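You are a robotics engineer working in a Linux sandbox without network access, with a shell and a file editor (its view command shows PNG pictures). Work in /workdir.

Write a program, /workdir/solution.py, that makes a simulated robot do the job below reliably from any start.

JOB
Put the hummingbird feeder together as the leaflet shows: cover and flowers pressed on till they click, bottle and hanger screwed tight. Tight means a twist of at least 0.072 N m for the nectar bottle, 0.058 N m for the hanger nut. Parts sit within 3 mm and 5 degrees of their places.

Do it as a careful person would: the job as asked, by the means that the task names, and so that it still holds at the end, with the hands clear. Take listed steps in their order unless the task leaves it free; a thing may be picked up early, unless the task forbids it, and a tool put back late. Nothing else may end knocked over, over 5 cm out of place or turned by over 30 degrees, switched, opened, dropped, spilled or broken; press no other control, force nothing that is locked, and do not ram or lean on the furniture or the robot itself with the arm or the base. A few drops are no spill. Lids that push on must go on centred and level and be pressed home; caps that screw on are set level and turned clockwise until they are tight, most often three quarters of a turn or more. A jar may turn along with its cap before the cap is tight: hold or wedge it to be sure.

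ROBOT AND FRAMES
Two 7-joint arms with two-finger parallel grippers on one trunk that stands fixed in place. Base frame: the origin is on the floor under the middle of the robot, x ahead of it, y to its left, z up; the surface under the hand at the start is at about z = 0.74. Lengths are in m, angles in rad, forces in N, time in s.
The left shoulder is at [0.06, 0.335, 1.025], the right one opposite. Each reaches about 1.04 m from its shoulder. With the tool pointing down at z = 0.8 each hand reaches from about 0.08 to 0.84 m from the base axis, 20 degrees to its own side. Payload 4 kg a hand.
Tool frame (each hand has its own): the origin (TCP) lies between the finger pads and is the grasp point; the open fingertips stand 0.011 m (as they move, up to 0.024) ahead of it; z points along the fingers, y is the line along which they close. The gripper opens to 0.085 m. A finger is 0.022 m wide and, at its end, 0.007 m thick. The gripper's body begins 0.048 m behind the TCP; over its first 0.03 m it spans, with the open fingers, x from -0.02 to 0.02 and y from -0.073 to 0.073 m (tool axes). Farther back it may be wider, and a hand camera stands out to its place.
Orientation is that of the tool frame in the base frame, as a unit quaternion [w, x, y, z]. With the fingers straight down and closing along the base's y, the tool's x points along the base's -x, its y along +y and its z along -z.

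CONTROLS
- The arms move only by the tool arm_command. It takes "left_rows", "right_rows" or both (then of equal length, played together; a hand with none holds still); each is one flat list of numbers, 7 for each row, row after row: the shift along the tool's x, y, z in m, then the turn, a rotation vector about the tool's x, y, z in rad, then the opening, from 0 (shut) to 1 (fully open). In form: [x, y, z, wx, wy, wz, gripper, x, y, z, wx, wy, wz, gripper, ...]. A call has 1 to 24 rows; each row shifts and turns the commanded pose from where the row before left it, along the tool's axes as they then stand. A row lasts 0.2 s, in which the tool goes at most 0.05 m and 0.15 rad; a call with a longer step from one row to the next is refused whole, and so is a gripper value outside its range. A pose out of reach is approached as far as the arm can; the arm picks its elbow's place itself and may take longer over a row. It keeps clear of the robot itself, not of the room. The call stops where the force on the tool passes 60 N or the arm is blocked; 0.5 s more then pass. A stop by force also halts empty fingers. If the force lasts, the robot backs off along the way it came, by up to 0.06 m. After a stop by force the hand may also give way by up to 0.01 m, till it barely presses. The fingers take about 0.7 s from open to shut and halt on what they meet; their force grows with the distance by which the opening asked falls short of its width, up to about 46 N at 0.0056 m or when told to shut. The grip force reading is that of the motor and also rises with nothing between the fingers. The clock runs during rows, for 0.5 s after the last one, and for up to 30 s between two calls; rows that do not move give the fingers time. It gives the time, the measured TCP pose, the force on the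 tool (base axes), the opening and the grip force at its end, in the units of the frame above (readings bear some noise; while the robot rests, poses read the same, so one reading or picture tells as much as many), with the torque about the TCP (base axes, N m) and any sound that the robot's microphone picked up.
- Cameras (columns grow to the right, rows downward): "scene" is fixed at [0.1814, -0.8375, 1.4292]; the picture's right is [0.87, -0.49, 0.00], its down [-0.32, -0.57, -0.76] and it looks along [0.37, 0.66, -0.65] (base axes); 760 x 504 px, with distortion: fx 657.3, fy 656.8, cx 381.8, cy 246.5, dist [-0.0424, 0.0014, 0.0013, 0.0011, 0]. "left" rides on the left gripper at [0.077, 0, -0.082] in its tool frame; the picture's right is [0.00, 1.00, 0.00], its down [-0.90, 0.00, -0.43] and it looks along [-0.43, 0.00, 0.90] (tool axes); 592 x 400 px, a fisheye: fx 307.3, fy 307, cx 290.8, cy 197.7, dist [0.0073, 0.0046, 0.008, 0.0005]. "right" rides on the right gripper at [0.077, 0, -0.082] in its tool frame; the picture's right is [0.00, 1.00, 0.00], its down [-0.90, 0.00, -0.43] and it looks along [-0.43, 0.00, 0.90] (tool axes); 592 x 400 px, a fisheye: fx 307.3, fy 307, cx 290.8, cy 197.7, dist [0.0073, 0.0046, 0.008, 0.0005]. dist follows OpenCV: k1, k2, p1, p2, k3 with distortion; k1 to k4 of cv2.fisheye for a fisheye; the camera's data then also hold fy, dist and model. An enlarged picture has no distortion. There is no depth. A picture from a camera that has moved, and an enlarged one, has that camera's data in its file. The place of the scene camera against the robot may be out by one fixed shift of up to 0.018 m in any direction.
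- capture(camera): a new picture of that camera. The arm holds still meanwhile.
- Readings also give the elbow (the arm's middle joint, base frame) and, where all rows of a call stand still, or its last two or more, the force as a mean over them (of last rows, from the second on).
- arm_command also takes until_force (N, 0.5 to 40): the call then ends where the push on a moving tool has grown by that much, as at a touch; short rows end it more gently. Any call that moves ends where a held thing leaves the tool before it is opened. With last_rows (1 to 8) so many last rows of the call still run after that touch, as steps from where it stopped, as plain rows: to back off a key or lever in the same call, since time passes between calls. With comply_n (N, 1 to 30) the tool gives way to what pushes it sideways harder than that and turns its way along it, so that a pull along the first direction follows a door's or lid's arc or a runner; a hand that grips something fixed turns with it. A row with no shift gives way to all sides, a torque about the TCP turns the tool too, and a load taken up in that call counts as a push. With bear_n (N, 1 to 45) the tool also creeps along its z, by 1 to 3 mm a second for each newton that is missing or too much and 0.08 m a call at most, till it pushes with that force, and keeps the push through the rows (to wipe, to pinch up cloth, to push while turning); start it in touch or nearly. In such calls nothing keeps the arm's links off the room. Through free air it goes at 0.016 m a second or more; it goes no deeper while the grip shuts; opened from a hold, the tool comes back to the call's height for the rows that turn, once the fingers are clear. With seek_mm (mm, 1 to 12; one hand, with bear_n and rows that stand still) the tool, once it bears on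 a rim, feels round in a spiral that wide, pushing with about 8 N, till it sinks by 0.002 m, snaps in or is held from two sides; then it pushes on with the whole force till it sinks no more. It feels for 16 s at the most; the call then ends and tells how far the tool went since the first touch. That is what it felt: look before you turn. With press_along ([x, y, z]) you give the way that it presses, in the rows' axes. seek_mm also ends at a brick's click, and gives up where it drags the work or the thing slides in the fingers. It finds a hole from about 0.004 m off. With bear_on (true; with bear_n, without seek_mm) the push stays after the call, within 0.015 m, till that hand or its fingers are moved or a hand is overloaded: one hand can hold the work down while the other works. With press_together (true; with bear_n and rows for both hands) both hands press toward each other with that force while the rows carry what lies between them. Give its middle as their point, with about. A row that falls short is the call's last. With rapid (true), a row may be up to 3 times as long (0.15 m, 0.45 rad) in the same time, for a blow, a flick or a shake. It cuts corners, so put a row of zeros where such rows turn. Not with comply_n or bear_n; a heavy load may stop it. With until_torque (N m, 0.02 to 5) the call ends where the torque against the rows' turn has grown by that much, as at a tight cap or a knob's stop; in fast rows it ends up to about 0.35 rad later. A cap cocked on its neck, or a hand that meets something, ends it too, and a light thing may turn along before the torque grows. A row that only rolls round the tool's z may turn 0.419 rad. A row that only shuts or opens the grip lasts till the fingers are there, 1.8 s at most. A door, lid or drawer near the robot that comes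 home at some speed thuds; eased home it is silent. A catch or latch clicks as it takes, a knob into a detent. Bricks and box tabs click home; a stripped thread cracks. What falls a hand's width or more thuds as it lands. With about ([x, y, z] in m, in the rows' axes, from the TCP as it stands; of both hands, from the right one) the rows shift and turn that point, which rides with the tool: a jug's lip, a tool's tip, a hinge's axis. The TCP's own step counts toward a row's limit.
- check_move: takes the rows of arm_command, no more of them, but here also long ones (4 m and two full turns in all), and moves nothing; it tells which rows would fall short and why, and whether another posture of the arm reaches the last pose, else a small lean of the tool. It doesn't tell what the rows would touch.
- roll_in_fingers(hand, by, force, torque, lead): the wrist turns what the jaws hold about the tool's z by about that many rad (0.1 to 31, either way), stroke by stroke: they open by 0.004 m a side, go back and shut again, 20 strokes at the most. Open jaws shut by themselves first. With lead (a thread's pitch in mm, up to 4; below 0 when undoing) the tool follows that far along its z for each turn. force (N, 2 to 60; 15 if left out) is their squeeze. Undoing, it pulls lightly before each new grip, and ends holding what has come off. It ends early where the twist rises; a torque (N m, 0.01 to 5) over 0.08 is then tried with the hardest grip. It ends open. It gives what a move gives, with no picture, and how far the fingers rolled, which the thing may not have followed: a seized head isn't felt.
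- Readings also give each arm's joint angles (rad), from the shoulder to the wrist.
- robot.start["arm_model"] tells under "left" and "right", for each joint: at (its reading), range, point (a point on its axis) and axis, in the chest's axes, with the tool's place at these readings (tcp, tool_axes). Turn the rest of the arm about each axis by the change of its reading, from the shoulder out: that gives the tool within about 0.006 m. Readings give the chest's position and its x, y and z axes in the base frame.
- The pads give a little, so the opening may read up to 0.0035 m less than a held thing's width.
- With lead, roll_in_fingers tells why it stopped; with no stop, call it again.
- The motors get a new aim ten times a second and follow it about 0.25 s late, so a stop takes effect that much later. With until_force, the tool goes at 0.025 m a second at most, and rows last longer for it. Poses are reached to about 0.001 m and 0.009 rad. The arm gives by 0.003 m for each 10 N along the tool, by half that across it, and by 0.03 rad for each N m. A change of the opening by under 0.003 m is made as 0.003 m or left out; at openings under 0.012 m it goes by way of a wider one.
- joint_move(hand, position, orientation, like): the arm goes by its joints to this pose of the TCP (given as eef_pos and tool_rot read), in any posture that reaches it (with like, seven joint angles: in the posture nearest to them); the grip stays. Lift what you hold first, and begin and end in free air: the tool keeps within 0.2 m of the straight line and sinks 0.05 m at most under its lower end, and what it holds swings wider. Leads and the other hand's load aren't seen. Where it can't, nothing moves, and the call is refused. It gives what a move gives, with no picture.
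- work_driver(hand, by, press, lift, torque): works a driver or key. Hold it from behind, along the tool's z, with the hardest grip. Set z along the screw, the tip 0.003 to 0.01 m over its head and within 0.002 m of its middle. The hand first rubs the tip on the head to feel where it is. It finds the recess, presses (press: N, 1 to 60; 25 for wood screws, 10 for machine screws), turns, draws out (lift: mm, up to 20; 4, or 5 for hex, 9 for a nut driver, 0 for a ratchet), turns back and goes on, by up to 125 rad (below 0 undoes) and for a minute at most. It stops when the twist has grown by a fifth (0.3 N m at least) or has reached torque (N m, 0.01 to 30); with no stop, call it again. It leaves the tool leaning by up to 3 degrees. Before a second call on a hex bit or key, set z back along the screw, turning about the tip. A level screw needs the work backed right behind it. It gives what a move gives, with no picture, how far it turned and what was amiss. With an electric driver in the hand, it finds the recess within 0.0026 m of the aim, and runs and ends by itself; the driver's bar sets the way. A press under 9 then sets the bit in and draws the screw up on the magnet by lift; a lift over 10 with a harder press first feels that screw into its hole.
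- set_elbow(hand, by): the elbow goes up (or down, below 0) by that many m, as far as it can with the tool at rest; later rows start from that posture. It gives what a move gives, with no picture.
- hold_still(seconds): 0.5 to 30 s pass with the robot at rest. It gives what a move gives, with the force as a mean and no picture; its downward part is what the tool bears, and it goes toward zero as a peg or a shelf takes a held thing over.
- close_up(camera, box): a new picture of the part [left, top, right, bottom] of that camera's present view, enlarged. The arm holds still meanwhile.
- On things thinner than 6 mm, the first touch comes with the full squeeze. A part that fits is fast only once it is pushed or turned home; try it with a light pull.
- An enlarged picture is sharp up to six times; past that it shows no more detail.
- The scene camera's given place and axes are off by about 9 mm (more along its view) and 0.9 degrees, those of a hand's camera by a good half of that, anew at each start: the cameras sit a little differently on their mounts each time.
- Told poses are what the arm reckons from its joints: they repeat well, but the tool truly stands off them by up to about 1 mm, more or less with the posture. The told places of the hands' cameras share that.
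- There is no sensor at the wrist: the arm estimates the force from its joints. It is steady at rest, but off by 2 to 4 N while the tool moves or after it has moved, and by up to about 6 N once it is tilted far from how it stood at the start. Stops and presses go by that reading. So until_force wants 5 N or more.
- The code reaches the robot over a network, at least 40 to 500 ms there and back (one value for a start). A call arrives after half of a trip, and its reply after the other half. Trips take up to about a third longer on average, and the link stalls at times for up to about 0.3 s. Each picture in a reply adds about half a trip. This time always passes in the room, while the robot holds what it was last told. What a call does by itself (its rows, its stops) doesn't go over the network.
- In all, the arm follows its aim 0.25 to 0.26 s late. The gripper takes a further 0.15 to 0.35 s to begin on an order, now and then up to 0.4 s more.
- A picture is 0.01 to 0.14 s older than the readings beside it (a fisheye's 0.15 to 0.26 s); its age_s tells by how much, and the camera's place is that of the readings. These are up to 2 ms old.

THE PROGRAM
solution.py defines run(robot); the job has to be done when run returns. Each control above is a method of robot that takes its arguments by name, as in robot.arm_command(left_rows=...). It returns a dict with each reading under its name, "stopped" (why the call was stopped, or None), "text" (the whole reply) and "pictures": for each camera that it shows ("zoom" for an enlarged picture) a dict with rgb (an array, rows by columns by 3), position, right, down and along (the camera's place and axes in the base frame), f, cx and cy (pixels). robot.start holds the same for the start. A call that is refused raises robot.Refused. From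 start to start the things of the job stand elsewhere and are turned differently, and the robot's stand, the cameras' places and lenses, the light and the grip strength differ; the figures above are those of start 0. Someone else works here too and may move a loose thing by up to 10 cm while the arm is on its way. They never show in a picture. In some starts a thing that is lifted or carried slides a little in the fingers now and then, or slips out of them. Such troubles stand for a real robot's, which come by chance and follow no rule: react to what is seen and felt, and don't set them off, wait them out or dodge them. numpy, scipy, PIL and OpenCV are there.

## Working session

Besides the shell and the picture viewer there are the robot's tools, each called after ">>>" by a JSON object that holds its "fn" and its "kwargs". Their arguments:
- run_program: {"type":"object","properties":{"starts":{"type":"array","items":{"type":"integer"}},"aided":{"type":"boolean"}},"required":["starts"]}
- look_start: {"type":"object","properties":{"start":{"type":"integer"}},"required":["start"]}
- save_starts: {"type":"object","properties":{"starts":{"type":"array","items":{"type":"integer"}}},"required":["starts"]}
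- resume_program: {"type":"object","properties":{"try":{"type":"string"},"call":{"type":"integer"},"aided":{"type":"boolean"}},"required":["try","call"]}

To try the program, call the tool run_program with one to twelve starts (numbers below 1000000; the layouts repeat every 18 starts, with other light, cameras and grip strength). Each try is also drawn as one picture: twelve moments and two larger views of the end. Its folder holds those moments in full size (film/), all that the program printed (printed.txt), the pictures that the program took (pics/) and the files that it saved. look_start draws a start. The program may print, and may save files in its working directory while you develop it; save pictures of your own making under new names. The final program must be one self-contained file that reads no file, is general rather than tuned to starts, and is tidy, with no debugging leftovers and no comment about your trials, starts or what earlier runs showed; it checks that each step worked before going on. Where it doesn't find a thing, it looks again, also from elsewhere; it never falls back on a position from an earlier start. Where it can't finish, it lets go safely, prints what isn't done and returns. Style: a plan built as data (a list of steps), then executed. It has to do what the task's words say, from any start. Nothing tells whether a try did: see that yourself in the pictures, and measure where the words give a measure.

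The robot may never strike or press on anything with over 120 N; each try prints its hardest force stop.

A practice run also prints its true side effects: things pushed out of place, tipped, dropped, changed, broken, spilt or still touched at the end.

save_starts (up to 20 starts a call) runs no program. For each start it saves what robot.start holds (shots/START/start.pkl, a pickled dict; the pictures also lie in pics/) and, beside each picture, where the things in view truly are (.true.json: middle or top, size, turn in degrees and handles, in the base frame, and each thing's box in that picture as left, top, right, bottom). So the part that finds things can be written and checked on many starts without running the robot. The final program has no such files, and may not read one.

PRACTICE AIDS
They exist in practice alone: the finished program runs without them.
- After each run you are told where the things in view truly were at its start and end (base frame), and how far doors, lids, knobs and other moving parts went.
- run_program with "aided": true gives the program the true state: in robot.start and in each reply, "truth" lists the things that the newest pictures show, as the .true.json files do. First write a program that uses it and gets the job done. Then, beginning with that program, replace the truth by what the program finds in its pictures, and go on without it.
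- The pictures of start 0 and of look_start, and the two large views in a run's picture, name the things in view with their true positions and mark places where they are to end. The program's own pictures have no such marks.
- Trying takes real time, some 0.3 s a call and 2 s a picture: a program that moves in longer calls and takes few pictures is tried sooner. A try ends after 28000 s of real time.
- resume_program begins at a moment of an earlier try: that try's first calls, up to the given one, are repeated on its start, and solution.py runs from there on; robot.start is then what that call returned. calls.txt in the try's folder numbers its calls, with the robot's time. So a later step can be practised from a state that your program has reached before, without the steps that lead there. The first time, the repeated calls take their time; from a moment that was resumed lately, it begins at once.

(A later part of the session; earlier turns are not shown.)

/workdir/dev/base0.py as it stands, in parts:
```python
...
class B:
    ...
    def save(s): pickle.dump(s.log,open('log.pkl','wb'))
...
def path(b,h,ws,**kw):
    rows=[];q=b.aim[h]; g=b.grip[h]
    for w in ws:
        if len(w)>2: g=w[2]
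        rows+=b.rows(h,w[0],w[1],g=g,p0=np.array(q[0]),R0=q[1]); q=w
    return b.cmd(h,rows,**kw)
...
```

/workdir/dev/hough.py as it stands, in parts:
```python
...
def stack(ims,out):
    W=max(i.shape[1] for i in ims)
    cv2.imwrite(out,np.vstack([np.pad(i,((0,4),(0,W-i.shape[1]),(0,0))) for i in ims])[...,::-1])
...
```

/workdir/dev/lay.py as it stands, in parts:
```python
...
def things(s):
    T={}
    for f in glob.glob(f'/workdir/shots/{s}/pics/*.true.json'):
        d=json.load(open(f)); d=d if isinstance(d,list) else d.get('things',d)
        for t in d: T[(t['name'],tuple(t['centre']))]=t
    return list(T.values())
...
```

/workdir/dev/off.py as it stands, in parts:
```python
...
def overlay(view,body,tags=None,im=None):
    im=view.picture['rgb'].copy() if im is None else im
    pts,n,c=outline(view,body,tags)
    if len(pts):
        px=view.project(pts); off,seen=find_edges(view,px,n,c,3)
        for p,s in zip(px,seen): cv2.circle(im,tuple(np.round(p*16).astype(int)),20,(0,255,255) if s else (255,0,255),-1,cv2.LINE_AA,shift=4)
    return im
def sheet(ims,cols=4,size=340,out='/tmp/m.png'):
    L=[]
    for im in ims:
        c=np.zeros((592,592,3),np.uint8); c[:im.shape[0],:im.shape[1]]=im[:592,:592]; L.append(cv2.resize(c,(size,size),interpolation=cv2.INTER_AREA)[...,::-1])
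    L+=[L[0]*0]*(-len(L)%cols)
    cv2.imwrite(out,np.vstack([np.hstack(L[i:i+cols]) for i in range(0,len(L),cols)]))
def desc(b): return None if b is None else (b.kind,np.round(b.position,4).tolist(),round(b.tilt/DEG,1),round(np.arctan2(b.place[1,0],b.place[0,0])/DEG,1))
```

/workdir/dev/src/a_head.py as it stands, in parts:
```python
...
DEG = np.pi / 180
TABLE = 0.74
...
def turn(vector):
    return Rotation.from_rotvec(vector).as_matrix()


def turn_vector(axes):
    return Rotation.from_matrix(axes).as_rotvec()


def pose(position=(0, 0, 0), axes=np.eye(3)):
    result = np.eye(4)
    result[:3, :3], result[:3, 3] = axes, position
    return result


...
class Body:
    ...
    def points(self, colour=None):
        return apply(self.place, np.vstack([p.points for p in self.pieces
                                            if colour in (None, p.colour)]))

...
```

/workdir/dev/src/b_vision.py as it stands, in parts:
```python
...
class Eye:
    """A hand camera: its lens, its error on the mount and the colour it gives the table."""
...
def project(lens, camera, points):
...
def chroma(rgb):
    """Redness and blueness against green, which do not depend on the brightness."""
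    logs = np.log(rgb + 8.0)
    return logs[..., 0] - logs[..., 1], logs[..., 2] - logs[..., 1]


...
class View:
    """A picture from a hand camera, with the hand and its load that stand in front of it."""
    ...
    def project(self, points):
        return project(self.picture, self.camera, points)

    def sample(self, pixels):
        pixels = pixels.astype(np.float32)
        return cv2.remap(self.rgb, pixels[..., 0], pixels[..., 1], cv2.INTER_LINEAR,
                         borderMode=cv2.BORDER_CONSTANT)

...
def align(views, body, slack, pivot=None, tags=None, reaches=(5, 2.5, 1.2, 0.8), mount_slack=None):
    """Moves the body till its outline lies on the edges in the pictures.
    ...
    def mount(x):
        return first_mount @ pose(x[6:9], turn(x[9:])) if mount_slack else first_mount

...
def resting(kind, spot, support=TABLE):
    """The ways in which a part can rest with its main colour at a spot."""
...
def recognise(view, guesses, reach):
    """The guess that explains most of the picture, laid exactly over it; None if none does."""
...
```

```bash
cd /workdir; cat dev/src/b_vision.py; cat dev/off.py; cat dev/lay.py
```

```text
# ------------------------------------------------------------------------------- pictures

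CAMERA = pose((0.077, 0, -0.0813), turn([0, -25.5 * DEG, 0]) @ turn(90 * DEG * UP))


class Eye:
    """A hand camera: its lens, its error on the mount and the colour it gives the table."""

    def __init__(self, picture):
        self.lens = picture
        self.mount = np.eye(4)
        self.calibrated = False
        self.wood = None


def project(lens, camera, points):
    local = (points - camera[:3, 3]) @ camera[:3, :3]
    centre = np.array([lens["cx"], lens["cy"]])
    if lens.get("model") != "fisheye":
        return local[..., :2] / np.maximum(local[..., 2:], 0.003) * lens["f"] + centre
    radius = np.maximum(norm(local[..., :2], axis=-1, keepdims=True), 1e-9)
    slant = np.arctan2(radius, local[..., 2:])
    bent = slant * np.polyval([*lens["dist"][::-1], 1], np.minimum(slant, 1.3) ** 2)
    return local[..., :2] / radius * bent * [lens["f"], lens["fy"]] + centre


def chroma(rgb):
    """Redness and blueness against green, which do not depend on the brightness."""
    logs = np.log(rgb + 8.0)
    return logs[..., 0] - logs[..., 1], logs[..., 2] - logs[..., 1]


def has_colour(rgb, colour, wood):
    red, blue = chroma(rgb)
    red, blue = red - wood[0], blue - wood[1]
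    if colour == "red":
        return (red > 0.45) & (blue > -0.35)
    if colour == "green":
        return (red < -0.27) & (blue < 0.14)
    if colour == "yellow":
        return (blue < -0.38) & (red > -0.2) & (red < 0.5)
    lit = rgb[..., 1] > 0.45 * wood[2]
    if colour == "white":
        return (blue - red > 0.19) & (red > -0.3) & lit
    if colour == "glass":
        return (blue - red > 0.2) & (red < -0.1) & lit
    if colour == "brown":
        return (red > 0.13) & (red < 0.6) & (blue > -0.55) & (rgb[..., 1] < 0.62 * wood[2])
    return (abs(red) < 0.22) & (blue > -0.3) & (blue - red < 0.19) & (rgb[..., 1] > 0.3 * wood[2])


class View:
    """A picture from a hand camera, with the hand and its load that stand in front of it."""

    def __init__(self, picture, eye, opening):
        self.picture, self.eye = picture, eye
        self.rgb = cv2.GaussianBlur(picture["rgb"].astype(np.float32), (0, 0), 0.7)
        self.told = pose(picture["position"],
                         np.array([picture["right"], picture["down"], picture["along"]]).T)
        self.tool = self.told @ inv(CAMERA)
        self.screens = [Body("hand", self.tool,
                             [p for p in hand_shape(opening) if p.tag != "rear"])]

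    @property
    def camera(self):
        return self.told @ self.eye.mount

    def project(self, points):
        return project(self.picture, self.camera, points)

    def sample(self, pixels):
        pixels = pixels.astype(np.float32)
        return cv2.remap(self.rgb, pixels[..., 0], pixels[..., 1], cv2.INTER_LINEAR,
                         borderMode=cv2.BORDER_CONSTANT)

    def pixels_per_metre(self, point):
        return self.picture["f"] / ((point - self.camera[:3, 3]) @ self.camera[:3, 2])

    def level_shift(self, point, pixels):
        """The level shift of a point that moves it by so many pixels in an enlarged picture."""
        lens, camera = self.picture, self.camera
        seen = (self.project(point) + pixels - [lens["cx"], lens["cy"]]) / lens["f"]
        ray = camera[:3, :3] @ [*seen, 1]
        return camera[:3, 3] + ray * (point[2] - camera[2, 3]) / ray[2] - point


Painted = namedtuple("Painted", "piece points pixels hull")


def paint(view, bodies, scale=1.0):
    """Paints the bodies' pieces from far to near. Each pixel tells its piece, or -1."""
    height, width = np.round(np.array(view.rgb.shape[:2]) * scale).astype(int)
    canvas = np.full((height, width), -1, np.int16)
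    painted = []
    for body in bodies:
        points = body.points()
        pixels = np.clip(view.project(points), -4000, 4000)
        starts = np.cumsum([0] + [len(p.points) for p in body.pieces])
        facing = np.sign(body.axis @ (view.camera[:3, 3] - body.middle()))
        for index in np.argsort([facing * p.level for p in body.pieces], kind="stable"):
            span = slice(starts[index], starts[index + 1])
            hull = cv2.convexHull(pixels[span].astype(np.float32), returnPoints=False)[:, 0]
            corners = ((pixels[span][hull] + 0.5) * scale - 0.5) * 16
            cv2.fillConvexPoly(canvas, np.round(corners).astype(np.int32), len(painted), shift=4)
            painted.append(Painted(body.pieces[index], points[span], pixels[span], hull))
    return canvas, painted


def outline(view, body, tags):
    """Points on the body's visible colour borders, with their normals in the picture."""
    canvas, painted = paint(view, [body] + view.screens)
    colours = np.array([p.piece.colour for p in painted] + [""])
    edges = [(np.full(len(p.hull), number), p.points[p.hull], np.roll(p.points[p.hull], -1, 0),
              p.pixels[p.hull], np.roll(p.pixels[p.hull], -1, 0))
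             for number, p in enumerate(painted[:len(body.pieces)])
             if tags is None or p.piece.tag in tags]
    owner, begin, end, first, last = (np.concatenate(column) for column in zip(*edges))
    length = np.maximum(norm(last - first, axis=1), 1e-6)
    run = np.concatenate([[0], np.cumsum(length)])
    marks = np.arange(2, run[-1], 4.0)
    edge = np.searchsorted(run, marks) - 1
    share = ((marks - run[edge]) / length[edge])[:, None]
    points = begin[edge] + share * (end - begin)[edge]
    pixels = first[edge] + share * (last - first)[edge]
    normals = ((last - first) / length[:, None])[edge, ::-1] * [1, -1]
    keep = np.all((pixels > 5) & (pixels < np.array(canvas.shape[::-1]) - 6), axis=1)
    owner, points, pixels, normals = owner[edge][keep], points[keep], pixels[keep], normals[keep]
    inner, outer = (canvas[tuple(np.round(pixels + step * normals).astype(int).T[::-1])]
                    for step in (-2.5, 2.5))
    keep = (colours[inner] == colours[owner]) & (colours[outer] != colours[owner]) & (outer < owner)
    return points[keep], normals[keep], colours[owner[keep]]


def find_edges(view, pixels, normals, colours, reach):
    """How far along each normal the border of that colour lies, and whether there is one."""
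    steps = np.arange(-reach - 3, reach + 3.01, 0.5)
    profiles = view.sample(pixels[:, None] + normals[:, None] * steps[None, :, None])
    slope = norm(gaussian_filter1d(profiles, 1.4, axis=1, order=1), axis=2)
    inner, outer = profiles[:, :-12], profiles[:, 12:]
    border = np.zeros(inner.shape[:2], bool)
    for colour in set(colours):
        rows = colours == colour
        if colour == "dark":
            border[rows] = (inner[rows, :, 0] < 0.62 * outer[rows, :, 0]) & (
                has_colour(outer[rows], "red", view.eye.wood)
                | has_colour(outer[rows], "yellow", view.eye.wood))
        else:
            border[rows] = (has_colour(inner[rows], colour, view.eye.wood)
                            & ~has_colour(outer[rows], colour, view.eye.wood))
    strength = slope[:, 6:-6] * border * np.exp(-0.5 * (steps[6:-6] / reach) ** 2)
    best = np.argmax(strength, axis=1) + 6
    before, peak, after = (slope[np.arange(len(best)), best + k] for k in (-1, 0, 1))
    fine = 0.25 * (before - after) / np.minimum(before - 2 * peak + after, -1e-6)
    return steps[best] + np.clip(fine, -0.5, 0.5), border.any(axis=1)


# A body laid over a picture, with the lengths of its outline that lie on an edge and off one.
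Match = namedtuple("Match", "body found missed")


def trusted(match, share=0.6, length=15 * MM):
    return match.found > length and match.found > share * (match.found + match.missed)


def align(views, body, slack, pivot=None, tags=None, reaches=(5, 2.5, 1.2, 0.8), mount_slack=None):
    """Moves the body till its outline lies on the edges in the pictures.

    slack tells how far it may shift (mm) and turn (degrees) along the axes of the pivot pose.
    With mount_slack the camera's error on its mount is solved for as well.
    """
    eye = views[0].eye
    pivot = pose(body.middle()) if pivot is None else pivot
    units = np.array([MM] * 3 + [DEG] * 3)
    spread = np.concatenate([np.multiply(part, units) for part in (slack, mount_slack) if part])
    first_mount = eye.mount

    def motion(x):
        return pivot @ pose(x[:3], turn(x[3:6])) @ inv(pivot)

    def mount(x):
        return first_mount @ pose(x[6:9], turn(x[9:])) if mount_slack else first_mount

    def misfit(x, sightings):
        move, error = motion(x), mount(x)
        return np.concatenate([
            np.sum((project(view.picture, view.told @ error, apply(move, points)) - edges)
                   * normals, axis=1) / scale
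            for view, points, normals, edges, scale in sightings])

    x = np.zeros(len(spread))
    for reach in reaches:
        eye.mount, move, sightings, spacings, total = mount(x), motion(x), [], [], 0.0
        for view in views:
            now = body.at(move @ body.place)
            scale = view.pixels_per_metre(now.middle())
            points, normals, colours = outline(view, now, tags)
            if len(points) == 0:
                continue
            pixels = view.project(points)
            offsets, seen = find_edges(view, pixels, normals, colours, max(3, reach * MM * scale))
            sightings.append((view, apply(inv(move), points[seen]), normals[seen],
                              (pixels + offsets[:, None] * normals)[seen], scale))
            spacings += [4 / scale] * int(seen.sum())
            total += 4 / scale * len(points)
        if len(spacings) < 6:
            eye.mount = first_mount
            return Match(body, 0.0, max(total, MM))
        softness = max(0.25, reach / 4) * MM
        for _ in range(5):
            residual = misfit(x, sightings)
            slopes = np.stack([misfit(x + 0.01 * step, sightings) - residual
                               for step in np.diag(spread)], axis=1) / 0.01
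            weights = np.array(spacings) / (4 * MM) / (softness ** 2 + residual ** 2)
            x = x - spread * np.linalg.solve(
                slopes.T @ (weights[:, None] * slopes) + np.eye(len(x)),
                slopes.T @ (weights * residual) + x / spread)
    eye.mount = mount(x)
    found = float(np.sum(np.array(spacings)[abs(misfit(x, sightings)) < 0.75 * MM]))
    return Match(body.at(motion(x) @ body.place), found, total - found)


def best_overlaps(view, guesses, reach):
    """Slides each guess over the table to where its colours fit; gives (score, body) pairs."""
    scale = 0.25
    small = cv2.resize(view.rgb, None, fx=scale, fy=scale, interpolation=cv2.INTER_AREA)
    hidden = paint(view, view.screens, scale)[0] >= 0
    margin = int(np.ceil(reach * view.pixels_per_metre(guesses[0].middle()) * scale))
    masks = {}
    results = []
    for guess in guesses:
        canvas, painted = paint(view, [guess], scale)
        colours = np.array([p.piece.colour for p in painted] + [""])
        scores, total = 0.0, 0
        for colour in set(colours) - {"", "dark"}:
            inside = (colours == colour)[canvas].astype(np.uint8)
            band = cv2.dilate(inside, np.ones((3, 3)), iterations=4) - inside
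            if not (inside.any() and band.any()):
                continue
            if colour not in masks:
                mask = np.where(hidden, 0.4, has_colour(small, colour, view.eye.wood))
                masks[colour] = np.pad(mask.astype(np.float32), margin, constant_values=0.4)
            weights = inside / inside.sum() - band / band.sum()
            scores = scores + inside.sum() * cv2.matchTemplate(
                masks[colour], weights.astype(np.float32), cv2.TM_CCORR)
            total += inside.sum()
        if total:
            _, score, _, where = cv2.minMaxLoc(scores / total)
            shift = view.level_shift(guess.middle(), (np.array(where) - margin) / scale)
            results.append((score, guess.at(shifted(guess.place, shift))))
    return sorted(results, key=lambda result: -result[0])


def resting(kind, spot, support=TABLE):
    """The ways in which a part can rest with its main colour at a spot."""
    guesses = []
    for tilt in RESTS.get(kind, (0,)):
        period = PERIODS.get(kind, 1) if tilt in (0, 180) else 360
        for yaw in np.arange(0, period, 10 if kind == "cover" else 15):
            body = Body(kind, pose(axes=turn(yaw * DEG * UP) @ turn([tilt * DEG, 0, 0])))
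            foot = support + (0.0034 if kind == "bottle" and tilt else 0) * 0
            shift = [*(spot[:2] - body.middle(MAIN_COLOURS[kind])[:2]),
                     foot - body.points()[:, 2].min()]
            guesses.append(body.at(shifted(body.place, shift)))
    return guesses


def recognise(view, guesses, reach):
    """The guess that explains most of the picture, laid exactly over it; None if none does."""
    ranked = best_overlaps(view, guesses, reach)
    matches, tried = [], set()
    for score, body in ranked:
        family = body.kind, round(body.tilt / (20 * DEG))
        if family in tried or score < max(0.25, ranked[0][0] - 0.15) or len(tried) == 3:
            continue
        tried.add(family)
        height = 0.7 if view.eye.calibrated else 5
        lean = 0.2 if body.tilt < 2 * DEG or body.tilt > 178 * DEG else 3
        if body.kind == "flower" and lean > 1:
            height, lean = height + 2, 12
        matches.append(align([view], body, (8, 8, height, lean, lean, 15)))
    matches = [match for match in matches if trusted(match)]
    return max(matches, key=lambda match: match.found - match.missed).body if matches else None


import sys,pickle,time,json
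exec(open('/workdir/dev/src/a_head.py').read()); exec(open('/workdir/dev/src/b_vision.py').read())
np.set_printoptions(precision=4, suppress=True, linewidth=160)
def overlay(view,body,tags=None,im=None):
    im=view.picture['rgb'].copy() if im is None else im
    pts,n,c=outline(view,body,tags)
    if len(pts):
        px=view.project(pts); off,seen=find_edges(view,px,n,c,3)
        for p,s in zip(px,seen): cv2.circle(im,tuple(np.round(p*16).astype(int)),20,(0,255,255) if s else (255,0,255),-1,cv2.LINE_AA,shift=4)
    return im
def sheet(ims,cols=4,size=340,out='/tmp/m.png'):
    L=[]
    for im in ims:
        c=np.zeros((592,592,3),np.uint8); c[:im.shape[0],:im.shape[1]]=im[:592,:592]; L.append(cv2.resize(c,(size,size),interpolation=cv2.INTER_AREA)[...,::-1])
    L+=[L[0]*0]*(-len(L)%cols)
    cv2.imwrite(out,np.vstack([np.hstack(L[i:i+cols]) for i in range(0,len(L),cols)]))
def desc(b): return None if b is None else (b.kind,np.round(b.position,4).tolist(),round(b.tilt/DEG,1),round(np.arctan2(b.place[1,0],b.place[0,0])/DEG,1))
import json,glob,numpy as np,cv2,pickle
def things(s):
    T={}
    for f in glob.glob(f'/workdir/shots/{s}/pics/*.true.json'):
        d=json.load(open(f)); d=d if isinstance(d,list) else d.get('things',d)
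        for t in d: T[(t['name'],tuple(t['centre']))]=t
    return list(T.values())
RAD={'feeder basin':66,'perch ring':87,'bottle seal':19,'rain guard':56,'ant moat':22,'basin cover':64,'feeder flower':13,'hanger nut':18}
if __name__=='__main__':
    ims=[]
    for s in range(18):
        im=np.full((215,330,3),230,np.uint8); P=lambda x,y:(int(165-y*240),int(265-x*240))
        for sy in (0.335,-0.335): cv2.circle(im,P(0.06,sy),int(0.66*240),(180,180,180),1); cv2.circle(im,P(0.06,sy),int(0.715*240),(200,200,200),1)
        for t in things(s):
            x,y,_=t['centre']; n=t['name']; c={'feeder basin':(0,0,255),'perch ring':(0,130,0),'bottle seal':(255,0,0),'rain guard':(0,200,0),'ant moat':(0,0,160),'basin cover':(120,120,255),'feeder flower':(0,190,220),'hanger nut':(0,0,0)}.get(n,(90,90,90))
            if n in RAD: cv2.circle(im,P(x,y),int(RAD[n]*0.24),c,2 if n=='perch ring' else -1)
            else:
                a=np.radians(t['yaw']); sx,sy=t['size'][:2]
                if n=='nectar bottle': sx,sy=0.164,0.058
                q=[P(x+u*sx/2*np.cos(a)-v*sy/2*np.sin(a),y+u*sx/2*np.sin(a)+v*sy/2*np.cos(a)) for u,v in((1,1),(1,-1),(-1,-1),(-1,1))]
                cv2.polylines(im,[np.array(q)],True,(200,150,0) if n=='nectar bottle' else c,2)
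        cv2.putText(im,f'{s} n={len(things(s))}',(3,14),0,0.45,(0,0,0)); im[-1]=0; im[:,-1]=0; ims.append(im)
    ims+=[ims[0]*0]*2
    cv2.imwrite('/tmp/lay.png',np.vstack([np.hstack(ims[i:i+4]) for i in range(0,20,4)]))
```

View /workdir/start0/pics/000_scene.png

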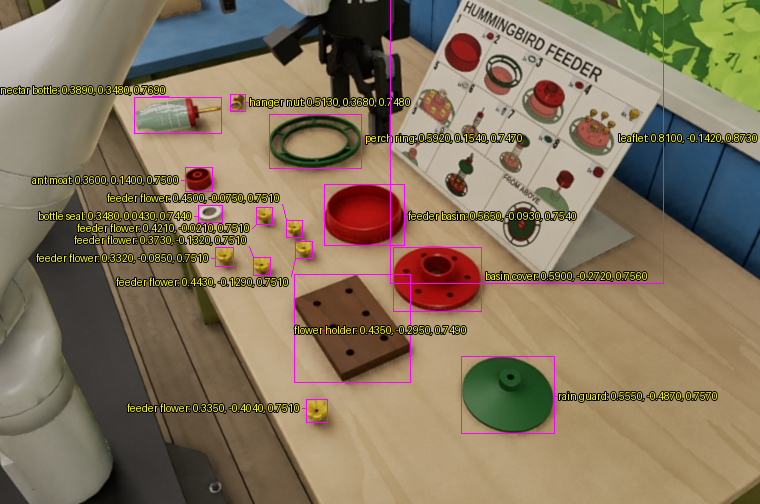

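```bash
cd /workdir; cat dev/base0.py; cat > /tmp/t0.py <<'E'
exec(open('/workdir/dev/off.py').read())
P=pickle.load(open('runs/004_start0/pics.pkl','rb'))
for i,(tag,hand,pic,last) in enumerate(P):
    print(i,tag,hand,pic['rgb'].shape,round(pic['f']),np.round(pic['position'],3),np.round(pic['along'],2),round(last[hand+'_gripper_width'],3))
print(P[0][2].keys(), P[0][3].keys())
print(np.load('/tmp/ml.npy'),np.load('/tmp/mr.npy'))
E
python /tmp/t0.py; python - <<'E'
import sys; sys.path.insert(0,'/workdir/dev')
from lay import things
for t in things(0): print(t)
E
```

```text
import numpy as np, pickle, time
from scipy.spatial.transform import Rotation as Rot
np.set_printoptions(precision=4, suppress=True, linewidth=160)
DOWN = np.array([[-1.,0,0],[0,1,0],[0,0,-1]])
def Rz(a): return Rot.from_rotvec([0,0,a]).as_matrix()
def Ry(a): return Rot.from_rotvec([0,a,0]).as_matrix()
def Rx(a): return Rot.from_rotvec([a,0,0]).as_matrix()
def q2R(q): return Rot.from_quat([q[1],q[2],q[3],q[0]]).as_matrix()
def R2q(R):
    q=Rot.from_matrix(R).as_quat(); return [q[3],q[0],q[1],q[2]]
def ori(yaw=0,tilt=0):
    "yaw: heading of the tool's -x; tilt>0 leans the fingers forward (camera below)"
    return Rz(yaw)@Ry(-tilt)@DOWN
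CAM=np.array([0.077,0,-0.082])
class B:
    def __init__(s,robot):
        s.r=robot; s.last=robot.start; s.grip={h:min(1,robot.start[h+'_gripper_width']/0.085) for h in('left','right')}; s.log=[]; s.truth={}
        s.aim={h:s.pose(h) for h in('left','right')}
        s.note(robot.start,'start',{})
    def note(s,r,name,kw):
        if 'left_eef_pos' in r: s.last=r
        s.log.append((name,kw,{k:v for k,v in r.items() if k!='pictures'}))
        return r
    def call(s,name,**kw):
        return s.note(getattr(s.r,name)(**kw),name,kw)
    def pose(s,h): return np.array(s.last[h+'_eef_pos']), q2R(s.last[h+'_tool_rot'])
    def rows(s,h,p,R,g=None,step=0.04,turn=0.13,p0=None,R0=None):
        if p0 is None: p0,R0=s.aim[h]
        g=s.grip[h] if g is None else g
        p=np.array(p,float); w=Rot.from_matrix(R0.T@R).as_rotvec()
        n=max(1,int(np.ceil(max(np.linalg.norm(p-p0)/step,np.linalg.norm(w)/turn))))
        out=[];Rc=R0;dR=Rot.from_rotvec(w/n).as_matrix()
        for i in range(n):
            out.append([*(Rc.T@(p-p0)/n),*(w/n),g]); Rc=Rc@dR
        return out
    def cmd(s,h,rows,**kw):
        for i in range(0,len(rows),24):
            r=s.call('arm_command',**{h+'_rows':[float(x) for row in rows[i:i+24] for x in row]},**kw)
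            p,R=s.aim[h]
            ab=np.array(kw.get('about',[0,0,0.]))
            for row in rows[i:i+24]:
                c=p+R@(ab+row[:3]); R=R@Rot.from_rotvec(row[3:6]).as_matrix(); p=c-R@ab
            s.aim[h]=(p,R)
            if r['stopped'] or 'bear_n' in kw or 'comply_n' in kw or np.linalg.norm(p-s.pose(h)[0])>0.01: s.aim[h]=s.pose(h)
            if r['stopped']: break
        s.grip[h]=rows[-1][6]
        return r
    def go(s,h,p,R=None,g=None,step=0.04,turn=0.13,**kw):
        if R is None: R=s.aim[h][1]
        r=s.cmd(h,s.rows(h,p,R,g,step,turn),**kw)
        p1,R1=s.pose(h); e=np.linalg.norm(p1-p); a=np.linalg.norm(Rot.from_matrix(R.T@R1).as_rotvec())
        if e>0.002 or a>0.02: print('go',h,'err',p1-p,round(a,4))
        return r
    def jaw(s,h,g): return s.cmd(h,[[0,0,0,0,0,0,g]])
    def show(s,h,tag=''):
        r=s.last; print(tag,'t',r['time_s'],np.array(r[h+'_eef_pos']),'F',r[h+'_contact_force'],'T',r[h+'_wrist_torque'],'w',r[h+'_gripper_width'],r[h+'_finger_force'],'stop',(r['stopped'] or '')[:70],[l for l in r['text'].split('\n') if not l.startswith(('left_','right_','time_s','chest','left joints','right joints','stopped in'))])
    def save(s): pickle.dump(s.log,open('log.pkl','wb'))
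    def thing(s,name):
        for n,kw,r in reversed(s.log):
            c=[t for t in r.get('truth',[]) if t['name']==name]
            if c: return c

    def ok(s,h,poses):
        p0,R0=s.aim[h]; rows=[]
        for p,R in poses:
            rows+=[*(R0.T@(np.array(p)-p0)),*Rot.from_matrix(R0.T@R).as_rotvec(),s.grip[h]]; p0,R0=np.array(p),R
        t=s.call('check_move',**{h+'_rows':[float(x) for x in rows]})['text']
        if 'every row' not in t: print('   ',t)
        return 'every row' in t
    def zoom(s,h,X,rad,tag=''):
        p,R=s.pose(h); c=p+R@CAM
        A=R@np.array([[0,-0.9026,-0.4305],[1,0,0],[0,-0.4305,0.9026]])
        v=A.T@(np.array(X)-c); d=np.linalg.norm(v); th=np.arccos(v[2]/d); u=v[:2]/max(1e-9,np.linalg.norm(v[:2]))*th*307+[291,198]
        k=max(rad/d*307,45)
        box=[max(0,u[0]-k),max(0,u[1]-k),min(592,u[0]+k),min(400,u[1]+k)]
        r=s.call('close_up',camera=h,box=[int(x) for x in box])
        s.pics=getattr(s,'pics',[]); s.pics.append((tag,h,r['pictures']['zoom'],s.last)); return r
    def savepics(s): pickle.dump(s.pics,open('pics.pkl','wb'))
def lookpose(X,d,yaw,elev,off=0.0):
    "camera at distance d, seeing X at angle elev from the vertical, off = angle above the optical axis"
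    R=ori(yaw,elev+off-np.radians(25.5))
    c=np.array(X)+Rz(yaw)@np.array([-np.sin(elev),0,np.cos(elev)])*d
    return c-R@CAM,R
def tip(w): return 0.0104+np.sqrt(0.0571**2-(w/2-0.0049)**2)-0.043
def path(b,h,ws,**kw):
    rows=[];q=b.aim[h]; g=b.grip[h]
    for w in ws:
        if len(w)>2: g=w[2]
        rows+=b.rows(h,w[0],w[1],g=g,p0=np.array(q[0]),R0=q[1]); q=w
    return b.cmd(h,rows,**kw)
def fine(b,h,p,R,n=2,tol=0.0003):
    for i in range(n):
        p0,R0=b.pose(h); e=np.array(p)-p0
        if np.linalg.norm(e)<tol: break
        b.cmd(h,[[*(R0.T@e),0,0,0,b.grip[h]]])
    print('  fine',1000*(b.pose(h)[0]-p))
def tr(b,name,near=None):
    b.call('capture',camera='scene')
    c=b.thing(name)
    if near is not None: c=sorted(c,key=lambda t:np.linalg.norm(np.array(t['centre'][:2])-near[:2]))
    return c[0]
def short(t): return t['centre'],t['yaw'],t['tilt']
def resync(b,h): b.aim[h]=(b.pose(h)[0],b.aim[h][1])
def swing(R):
    "R = turn(lean) Rz(yaw) DOWN"
    z=R[:,2]; ax=np.cross([0,0,-1],z); s=np.linalg.norm(ax); lean=ax/max(s,1e-9)*np.arctan2(s,-z[2])
    Y=Rot.from_rotvec(-lean).as_matrix()@R@DOWN
    return lean,np.arctan2(Y[1,0],Y[0,0])
def unwrap(h,yaw):
    c=np.radians(115)*(1 if h=='left' else -1); return (yaw-c+np.pi)%(2*np.pi)-np.pi+c
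def arc(b,h,p,R,g=None):
    p0,R0=b.aim[h]; l0,y0=swing(R0); l1,y1=swing(R); y0,y1=unwrap(h,y0),unwrap(h,y1)
    n=int(max(np.linalg.norm(np.array(p)-p0)/0.04,(np.linalg.norm(l1-l0)+abs(y1-y0))/0.14))+1
    ws=[(p0+(np.array(p)-p0)*t,Rot.from_rotvec(l0+(l1-l0)*t).as_matrix()@ori(y0+(y1-y0)*t),b.grip[h] if g is None else g) for t in np.arange(1,n+1)/n]
    b.ok(h,[w[:2] for w in ws[::-1][::3][::-1]])
    rows=[];q=(p0,R0)
    for w in ws: rows+=b.rows(h,w[0],w[1],g=w[2],p0=q[0],R0=q[1],step=0.05,turn=0.15); q=w
    b.cmd(h,rows); print('arc',h,1000*(b.pose(h)[0]-p),b.last[h+'_joint angles'],b.last['stopped'])
def frame(x,z):
    x=np.array(x,float); z=np.array(z,float); z/=np.linalg.norm(z); x-=z*(x@z); x/=np.linalg.norm(x); return np.array([x,np.cross(z,x),z]).T
0 feeder basin 0.27 90 0 left (592, 592, 3) 833 [ 0.564 -0.093  1.023] [ 0.    0.38 -0.93] 0.085
1 feeder basin 0.27 -60 25 left (592, 592, 3) 940 [0.508 0.006 0.998] [ 0.21 -0.37 -0.91] 0.085
2 feeder basin 0.27 0 25 left (592, 592, 3) 940 [ 0.451 -0.093  0.998] [ 0.42  0.   -0.91] 0.085
3 feeder basin 0.36 0 25 left (592, 592, 3) 1283 [ 0.413 -0.092  1.08 ] [ 0.42  0.   -0.91] 0.085
4 feeder basin 0.27 0 45 left (592, 592, 3) 940 [ 0.375 -0.093  0.945] [ 0.71  0.   -0.71] 0.085
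5 feeder basin 0.27 -45 75 left (592, 592, 3) 941 [0.38  0.091 0.824] [ 0.68 -0.68 -0.26] 0.085
6 perch ring 0.27 0 0 left (592, 592, 3) 652 [0.592 0.154 1.016] [ 0.37  0.   -0.93] 0.085
7 perch ring 0.27 0 45 left (592, 592, 3) 728 [0.402 0.154 0.938] [ 0.71 -0.   -0.71] 0.085
8 perch ring 0.27 0 75 left (592, 592, 3) 721 [0.333 0.152 0.817] [ 0.96  0.01 -0.26] 0.085
9 bottle seal 0.18 0 0 left (592, 592, 3) 1600 [0.348 0.043 0.923] [ 0.38 -0.   -0.93] 0.085
10 bottle seal 0.18 -70 50 left (592, 592, 3) 1864 [0.301 0.172 0.859] [ 0.26 -0.72 -0.64] 0.085
11 ant moat 0.18 0 0 left (592, 592, 3) 1408 [0.36 0.14 0.93] [ 0.37 -0.   -0.93] 0.085
12 ant moat 0.18 -70 35 left (592, 592, 3) 1634 [0.325 0.237 0.898] [ 0.19 -0.54 -0.82] 0.085
13 feeder flower 0.18 0 0 left (592, 592, 3) 1690 [ 0.422 -0.021  0.931] [ 0.37  0.   -0.93] 0.085
14 feeder flower 0.18 -60 45 left (592, 592, 3) 1990 [0.358 0.089 0.878] [ 0.36 -0.61 -0.71] 0.085
15 hanger nut 0.19 0 0 left (592, 592, 3) 1699 [0.513 0.367 0.938] [ 0.38  0.   -0.93] 0.085
16 hanger nut 0.2 46 60 left (592, 592, 3) 1990 [0.393 0.244 0.848] [ 0.6   0.62 -0.5 ] 0.085
17 hanger nut 0.2 135 50 left (592, 592, 3) 1993 [0.621 0.261 0.877] [-0.54  0.54 -0.64] 0.085
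18 nectar bottle 0.22 0 0 left (592, 592, 3) 552 [0.389 0.349 0.989] [ 0.38 -0.   -0.93] 0.085
19 nectar bottle 0.22 76 0 left (592, 592, 3) 552 [0.39  0.348 0.989] [ 0.09  0.37 -0.93] 0.085
20 nectar bottle 0.25 76 70 left (592, 592, 3) 705 [0.333 0.12  0.855] [ 0.22  0.91 -0.34] 0.085
21 nectar bottle 0.25 166 60 left (592, 592, 3) 706 [0.599 0.296 0.894] [-0.84  0.21 -0.5 ] 0.085
22 basin cover 0.22 0 0 right (592, 592, 3) 717 [ 0.589 -0.272  0.976] [ 0.38  0.   -0.93] 0.085
23 basin cover 0.22 -60 0 right (592, 592, 3) 717 [ 0.59  -0.272  0.976] [ 0.19 -0.32 -0.93] 0.085
24 basin cover 0.22 0 25 right (592, 592, 3) 803 [ 0.496 -0.272  0.955] [ 0.42  0.   -0.91] 0.085
25 basin cover 0.3 0 25 right (592, 592, 3) 1139 [ 0.463 -0.272  1.028] [ 0.42  0.   -0.91] 0.085
26 basin cover 0.22 0 45 right (592, 592, 3) 803 [ 0.434 -0.271  0.912] [ 0.7   0.   -0.71] 0.085
27 basin cover 0.25 30 75 right (592, 592, 3) 925 [ 0.381 -0.391  0.821] [ 0.84  0.48 -0.26] 0.085
28 rain guard 0.2 0 0 right (592, 592, 3) 717 [ 0.556 -0.487  0.956] [ 0.37 -0.   -0.93] 0.085
29 rain guard 0.22 0 45 right (592, 592, 3) 897 [ 0.399 -0.486  0.913] [ 0.7  -0.   -0.71] 0.085
30 flower holder 0.25 0 0 right (592, 592, 3) 640 [ 0.435 -0.294  0.999] [ 0.37  0.   -0.93] 0.085
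dict_keys(['position', 'right', 'down', 'along', 'f', 'cx', 'cy', 'age_s', 'rgb']) dict_keys(['stopped', 'text', 'time_s', 'left_eef_pos', 'left_tool_rot', 'left_contact_force', 'left_mean force', 'left_wrist_torque', 'left_gripper_width', 'left_finger_force', 'left_joint angles', 'left_elbow', 'right_eef_pos', 'right_tool_rot', 'right_contact_force', 'right_mean force', 'right_wrist_torque', 'right_gripper_width', 'right_finger_force', 'right_joint angles', 'right_elbow', "left joints allow a turn about the tool's z of", 'chest position', 'chest axes', 'truth', 'pictures'])
[ 0.0031 -0.0005 -0.0061 -0.0047 -0.0023 -0.0094] [ 0.0006 -0.002  -0.0032 -0.0024  0.      0.0085]
{'name': 'feeder basin', 'centre': [0.565, -0.093, 0.754], 'size': [0.132, 0.132, 0.028], 'yaw': 106.0, 'tilt': 0, 'foot_top_z': [0.74, 0.768], 'box': [114, 158, 193, 241]}
{'name': 'perch ring', 'centre': [0.592, 0.154, 0.747], 'size': [0.174, 0.171, 0.015], 'yaw': -82.0, 'tilt': 0, 'foot_top_z': [0.74, 0.755], 'box': [251, 164, 367, 266]}
{'name': 'bottle seal', 'centre': [0.348, 0.043, 0.744], 'size': [0.038, 0.038, 0.008], 'yaw': 19.0, 'tilt': 0, 'foot_top_z': [0.74, 0.748], 'box': [213, 34, 245, 64]}
{'name': 'rain guard', 'centre': [0.555, -0.487, 0.757], 'size': [0.112, 0.112, 0.034], 'yaw': 106.0, 'tilt': 0, 'foot_top_z': [0.74, 0.774], 'box': [-17, 165, 18, 218]}
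{'name': 'ant moat', 'centre': [0.36, 0.14, 0.75], 'size': [0.044, 0.044, 0.02], 'yaw': -116.0, 'tilt': 0, 'foot_top_z': [0.74, 0.76], 'box': [287, 40, 323, 75]}
{'name': 'basin cover', 'centre': [0.59, -0.272, 0.756], 'size': [0.128, 0.126, 0.032], 'yaw': -98.0, 'tilt': 0, 'foot_top_z': [0.74, 0.772], 'box': [45, 176, 102, 244]}
{'name': 'feeder flower', 'centre': [0.421, -0.021, 0.751], 'size': [0.024, 0.023, 0.022], 'yaw': -92.0, 'tilt': 0, 'foot_top_z': [0.74, 0.763], 'box': [171, 97, 192, 118]}
{'name': 'feeder flower', 'centre': [0.332, -0.085, 0.751], 'size': [0.024, 0.023, 0.022], 'yaw': -121.0, 'tilt': 0, 'foot_top_z': [0.74, 0.763], 'box': [123, 35, 145, 57]}
{'name': 'feeder flower', 'centre': [0.335, -0.404, 0.751], 'size': [0.024, 0.023, 0.022], 'yaw': -162.0, 'tilt': 0, 'foot_top_z': [0.74, 0.763], 'box': [-18, 72, 0, 93]}
{'name': 'feeder flower', 'centre': [0.443, -0.129, 0.751], 'size': [0.024, 0.023, 0.022], 'yaw': 30.0, 'tilt': 0, 'foot_top_z': [0.74, 0.763], 'box': [106, 118, 125, 138]}
{'name': 'feeder flower', 'centre': [0.373, -0.132, 0.751], 'size': [0.024, 0.023, 0.022], 'yaw': 9.0, 'tilt': 0, 'foot_top_z': [0.74, 0.763], 'box': [97, 69, 118, 91]}
{'name': 'feeder flower', 'centre': [0.45, -0.075, 0.751], 'size': [0.024, 0.023, 0.022], 'yaw': -143.0, 'tilt': 0, 'foot_top_z': [0.74, 0.763], 'box': [138, 121, 157, 140]}
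{'name': 'nectar bottle', 'centre': [0.389, 0.348, 0.769], 'size': [0.058, 0.058, 0.164], 'yaw': 166.0, 'tilt': 89, 'foot_top_z': [0.739, 0.798], 'box': [422, 23, 504, 153]}
{'name': 'hanger nut', 'centre': [0.513, 0.368, 0.748], 'size': [0.029, 0.021, 0.039], 'yaw': -44.0, 'tilt': 108, 'foot_top_z': [0.731, 0.764], 'box': [440, 160, 463, 187]}
{'name': 'flower holder', 'centre': [0.435, -0.295, 0.749], 'size': [0.15, 0.1, 0.018], 'yaw': -90.0, 'tilt': 0, 'foot_top_z': [0.74, 0.758], 'box': [0, 90, 87, 164]}
{'name': 'leaflet', 'centre': [0.81, -0.142, 0.873], 'size': [0.42, 0.193, 0.265], 'yaw': -88.0, 'tilt': 0, 'foot_top_z': [0.74, 1.005], 'box': [37, 257, 269, 457]}
```

```bash
cd /workdir; python - <<'E'
s=open('dev/src/b_vision.py').read()
s=s.replace('''            foot = support + (0.0034 if kind == "bottle" and tilt else 0) * 0
''','').replace("foot - body.points()[:, 2].min()]","support - body.points()[:, 2].min()]")
open('dev/src/b_vision.py','w').write(s)
E
ls runs/004_start0 runs/004_start0/pics | head -20
cat >> dev/off.py <<'E'
sys.path.insert(0,'/workdir/dev')
from lay import things
KIND={'feeder basin':'basin','perch ring':'ring','bottle seal':'seal','rain guard':'guard','ant moat':'moat','basin cover':'cover','feeder flower':'flower','hanger nut':'nut','nectar bottle':'bottle'}
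def mk_eye(pic,mount=None):
    e=Eye(pic); v=View(pic,e,0.085)
    g=np.stack(np.meshgrid(np.arange(0.27,0.9,0.01),np.arange(-0.6,0.6,0.01),[TABLE]),-1).reshape(1,-1,3)
    px=v.project(g); rgb=v.sample(px)[0]; ok=(px[0,:,0]>5)&(px[0,:,0]<585)&(px[0,:,1]>5)&(px[0,:,1]<250)
    rgb=rgb[ok]; r,b=chroma(rgb); e.wood=np.array([np.median(r),np.median(b),np.median(rgb[:,1])])
    if mount is not None: e.mount=pose(mount[:3],turn(mount[3:])); e.calibrated=True
    return e
E
cat > /tmp/t1.py <<'E'
exec(open('/workdir/dev/off.py').read())
P=pickle.load(open('runs/004_start0/pics.pkl','rb'))
S=pickle.load(open('shots/0/start.pkl','rb'))
eyes={h:mk_eye(S['pictures'][h]) for h in('left','right')}
print(eyes['left'].wood,eyes['right'].wood)
T=things(0)
V=[View(p[2],eyes[p[1]],0.085) for p in P]
b=recognise(V[0],resting('basin',np.array([0.57,-0.10])),0.02); print(desc(b))
t=time.time()
m=align(V[:6],b,(10,10,1,0.2,0.2,0.01),mount_slack=(6,6,6,0.7,0.7,0.7)); print(desc(m.body),m[1:],eyes['left'].mount[:3,3],turn_vector(eyes['left'].mount[:3,:3]),time.time()-t)
eyes['left'].calibrated=True
b=recognise(V[22],resting('cover',np.array([0.59,-0.27])),0.02); print(desc(b))
m=align(V[22:28],b,(10,10,1,0.2,0.2,10),mount_slack=(6,6,6,0.7,0.7,0.7)); print(desc(m.body),m[1:],eyes['right'].mount[:3,3],turn_vector(eyes['right'].mount[:3,:3]))
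eyes['right'].calibrated=True
np.save('/tmp/ML.npy',eyes['left'].mount); np.save('/tmp/MR.npy',eyes['right'].mount)
ims=[]
for i,p in enumerate(P[:30]):
    name=' '.join(p[0].split()[:2]); t=[t for t in T if t['name']==name][0]
    c=np.array(t['centre']); 
    if name=='nectar bottle': c=c+0.03*np.array([np.cos((t['yaw']+180)*DEG),np.sin((t['yaw']+180)*DEG),0])
    t0=time.time()
    b=recognise(V[i],resting(KIND[name],c+[0.004,-0.003,0]),0.02)
    if b is not None:
        m=align([V[i]],b,(1,1,1,.1,.1,1),reaches=(0.8,))
    print(i,name,desc(b),t['centre'],t['yaw'],None if b is None else np.round(np.array(m[1:])*1000),round(time.time()-t0,2))
    ims.append(overlay(V[i],b) if b is not None else p[2]['rgb'])
pickle.dump(ims,open('/tmp/ims.pkl','wb'))
sheet(ims[6:22],4,380)
E
python /tmp/t1.py
```

```text
runs/004_start0:
calls.txt
film
film.png
log.pkl
pics
pics.pkl
printed.txt
solution.py

runs/004_start0/pics:
000_left.json
000_left.png
000_right.json
000_right.png
000_scene.json
000_scene.png
006_zoom.json
006_zoom.png
012_zoom.json
[  0.1557  -0.2612 174.9486] [  0.1087  -0.2612 163.4631]
('basin', [0.5661, -0.092, 0.7343], np.float64(0.0), np.float64(0.2))
('basin', [0.5649, -0.0934, 0.7387], np.float64(0.3), np.float64(0.2)) (2.3506253439512332, np.float64(0.08147508869413)) [ 0.0031 -0.0018 -0.0052] [-0.0068 -0.0025 -0.0099] 0.10629582405090332
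('cover', [0.5929, -0.2733, 0.7376], np.float64(0.0), np.float64(21.7))
('cover', [0.5903, -0.2719, 0.74], np.float64(0.2), np.float64(21.3)) (3.2148712741989534, np.float64(0.056027658447858286)) [ 0.0006 -0.0015 -0.0033] [-0.0005  0.0002  0.0077]
0 feeder basin ('basin', [0.5649, -0.0936, 0.7385], np.float64(0.0), np.float64(4.8)) [0.565, -0.093, 0.754] 106.0 [429.   4.] 0.02
1 feeder basin ('basin', [0.5646, -0.0934, 0.7389], np.float64(0.3), np.float64(5.2)) [0.565, -0.093, 0.754] 106.0 [402.  16.] 0.02
2 feeder basin ('basin', [0.5651, -0.0933, 0.7386], np.float64(0.5), np.float64(3.6)) [0.565, -0.093, 0.754] 106.0 [418.  -0.] 0.02
3 feeder basin ('basin', [0.565, -0.0935, 0.7386], np.float64(0.1), np.float64(6.3)) [0.565, -0.093, 0.754] 106.0 [398.  21.] 0.02
4 feeder basin ('basin', [0.565, -0.0933, 0.7389], np.float64(0.1), np.float64(3.9)) [0.565, -0.093, 0.754] 106.0 [382.   9.] 0.02
5 feeder basin ('basin', [0.5645, -0.0936, 0.7387], np.float64(0.2), np.float64(4.9)) [0.565, -0.093, 0.754] 106.0 [296.  47.] 0.02
6 perch ring ('ring', [0.5913, 0.1531, 0.7402], np.float64(0.1), np.float64(0.8)) [0.592, 0.154, 0.747] -82.0 [1433.  642.] 0.07
7 perch ring ('ring', [0.5913, 0.1533, 0.7399], np.float64(0.3), np.float64(44.5)) [0.592, 0.154, 0.747] -82.0 [1162.  649.] 0.06
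8 perch ring ('ring', [0.5925, 0.153, 0.74], np.float64(0.3), np.float64(30.8)) [0.592, 0.154, 0.747] -82.0 [609. 295.] 0.05
9 bottle seal ('seal', [0.3467, 0.0433, 0.7358], np.float64(0.0), np.float64(-0.0)) [0.348, 0.043, 0.744] 19.0 [202.   0.] 0.04
10 bottle seal ('seal', [0.3487, 0.039, 0.7345], np.float64(0.2), np.float64(8.4)) [0.348, 0.043, 0.744] 19.0 [162.   0.] 0.03
11 ant moat ('moat', [0.3591, 0.14, 0.7388], np.float64(0.0), np.float64(1.4)) [0.36, 0.14, 0.75] -116.0 [152.   0.] 0.02
12 ant moat ('moat', [0.3595, 0.1403, 0.7382], np.float64(0.0), np.float64(3.6)) [0.36, 0.14, 0.75] -116.0 [150.  -0.] 0.03
13 feeder flower ('flower', [0.4194, -0.0208, 0.741], np.float64(0.0), np.float64(33.7)) [0.421, -0.021, 0.751] -92.0 [105.   1.] 0.15
14 feeder flower ('flower', [0.4131, -0.0073, 0.7555], np.float64(93.1), np.float64(29.3)) [0.421, -0.021, 0.751] -92.0 [78.  8.] 0.19
15 hanger nut ('nut', [0.5243, 0.3803, 0.7537], np.float64(110.2), np.float64(-43.9)) [0.513, 0.368, 0.748] -44.0 [185.   1.] 0.12
16 hanger nut ('nut', [0.5249, 0.3801, 0.7524], np.float64(107.1), np.float64(-44.2)) [0.513, 0.368, 0.748] -44.0 [161.   9.] 0.11
17 hanger nut ('nut', [0.5258, 0.3804, 0.7533], np.float64(108.8), np.float64(-44.4)) [0.513, 0.368, 0.748] -44.0 [159.   8.] 0.11
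18 nectar bottle ('bottle', [0.3086, 0.3672, 0.7607], np.float64(85.1), np.float64(75.9)) [0.389, 0.348, 0.769] 166.0 [423. 119.] 0.13
19 nectar bottle ('bottle', [0.3092, 0.3668, 0.7607], np.float64(84.4), np.float64(75.9)) [0.389, 0.348, 0.769] 166.0 [428. 111.] 0.13
20 nectar bottle ('bottle', [0.309, 0.3676, 0.7667], np.float64(88.4), np.float64(72.9)) [0.389, 0.348, 0.769] 166.0 [359. 168.] 0.13
21 nectar bottle ('bottle', [0.3114, 0.3674, 0.7709], np.float64(90.6), np.float64(75.8)) [0.389, 0.348, 0.769] 166.0 [389. 150.] 0.13
22 basin cover ('cover', [0.5904, -0.2719, 0.7401], np.float64(0.0), np.float64(21.3)) [0.59, -0.272, 0.756] -98.0 [604.   0.] 0.04
23 basin cover ('cover', [0.5904, -0.2719, 0.74], np.float64(0.0), np.float64(21.3)) [0.59, -0.272, 0.756] -98.0 [603.   0.] 0.04
24 basin cover ('cover', [0.5901, -0.272, 0.7402], np.float64(0.0), np.float64(21.3)) [0.59, -0.272, 0.756] -98.0 [533.  26.] 0.04
25 basin cover ('cover', [0.5905, -0.2719, 0.7397], np.float64(0.0), np.float64(21.3)) [0.59, -0.272, 0.756] -98.0 [546.  16.] 0.04
26 basin cover ('cover', [0.5902, -0.2719, 0.7402], np.float64(0.0), np.float64(21.3)) [0.59, -0.272, 0.756] -98.0 [493.  10.] 0.04
27 basin cover ('cover', [0.5895, -0.2719, 0.7402], np.float64(0.2), np.float64(20.1)) [0.59, -0.272, 0.756] -98.0 [411.  29.] 0.03
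28 rain guard ('guard', [0.5538, -0.4871, 0.7399], np.float64(0.0), np.float64(0.0)) [0.555, -0.487, 0.757] 106.0 [345.   0.] 0.02
29 rain guard ('guard', [0.5544, -0.4869, 0.7397], np.float64(0.1), np.float64(0.9)) [0.555, -0.487, 0.757] 106.0 [304.  -0.] 0.02
```

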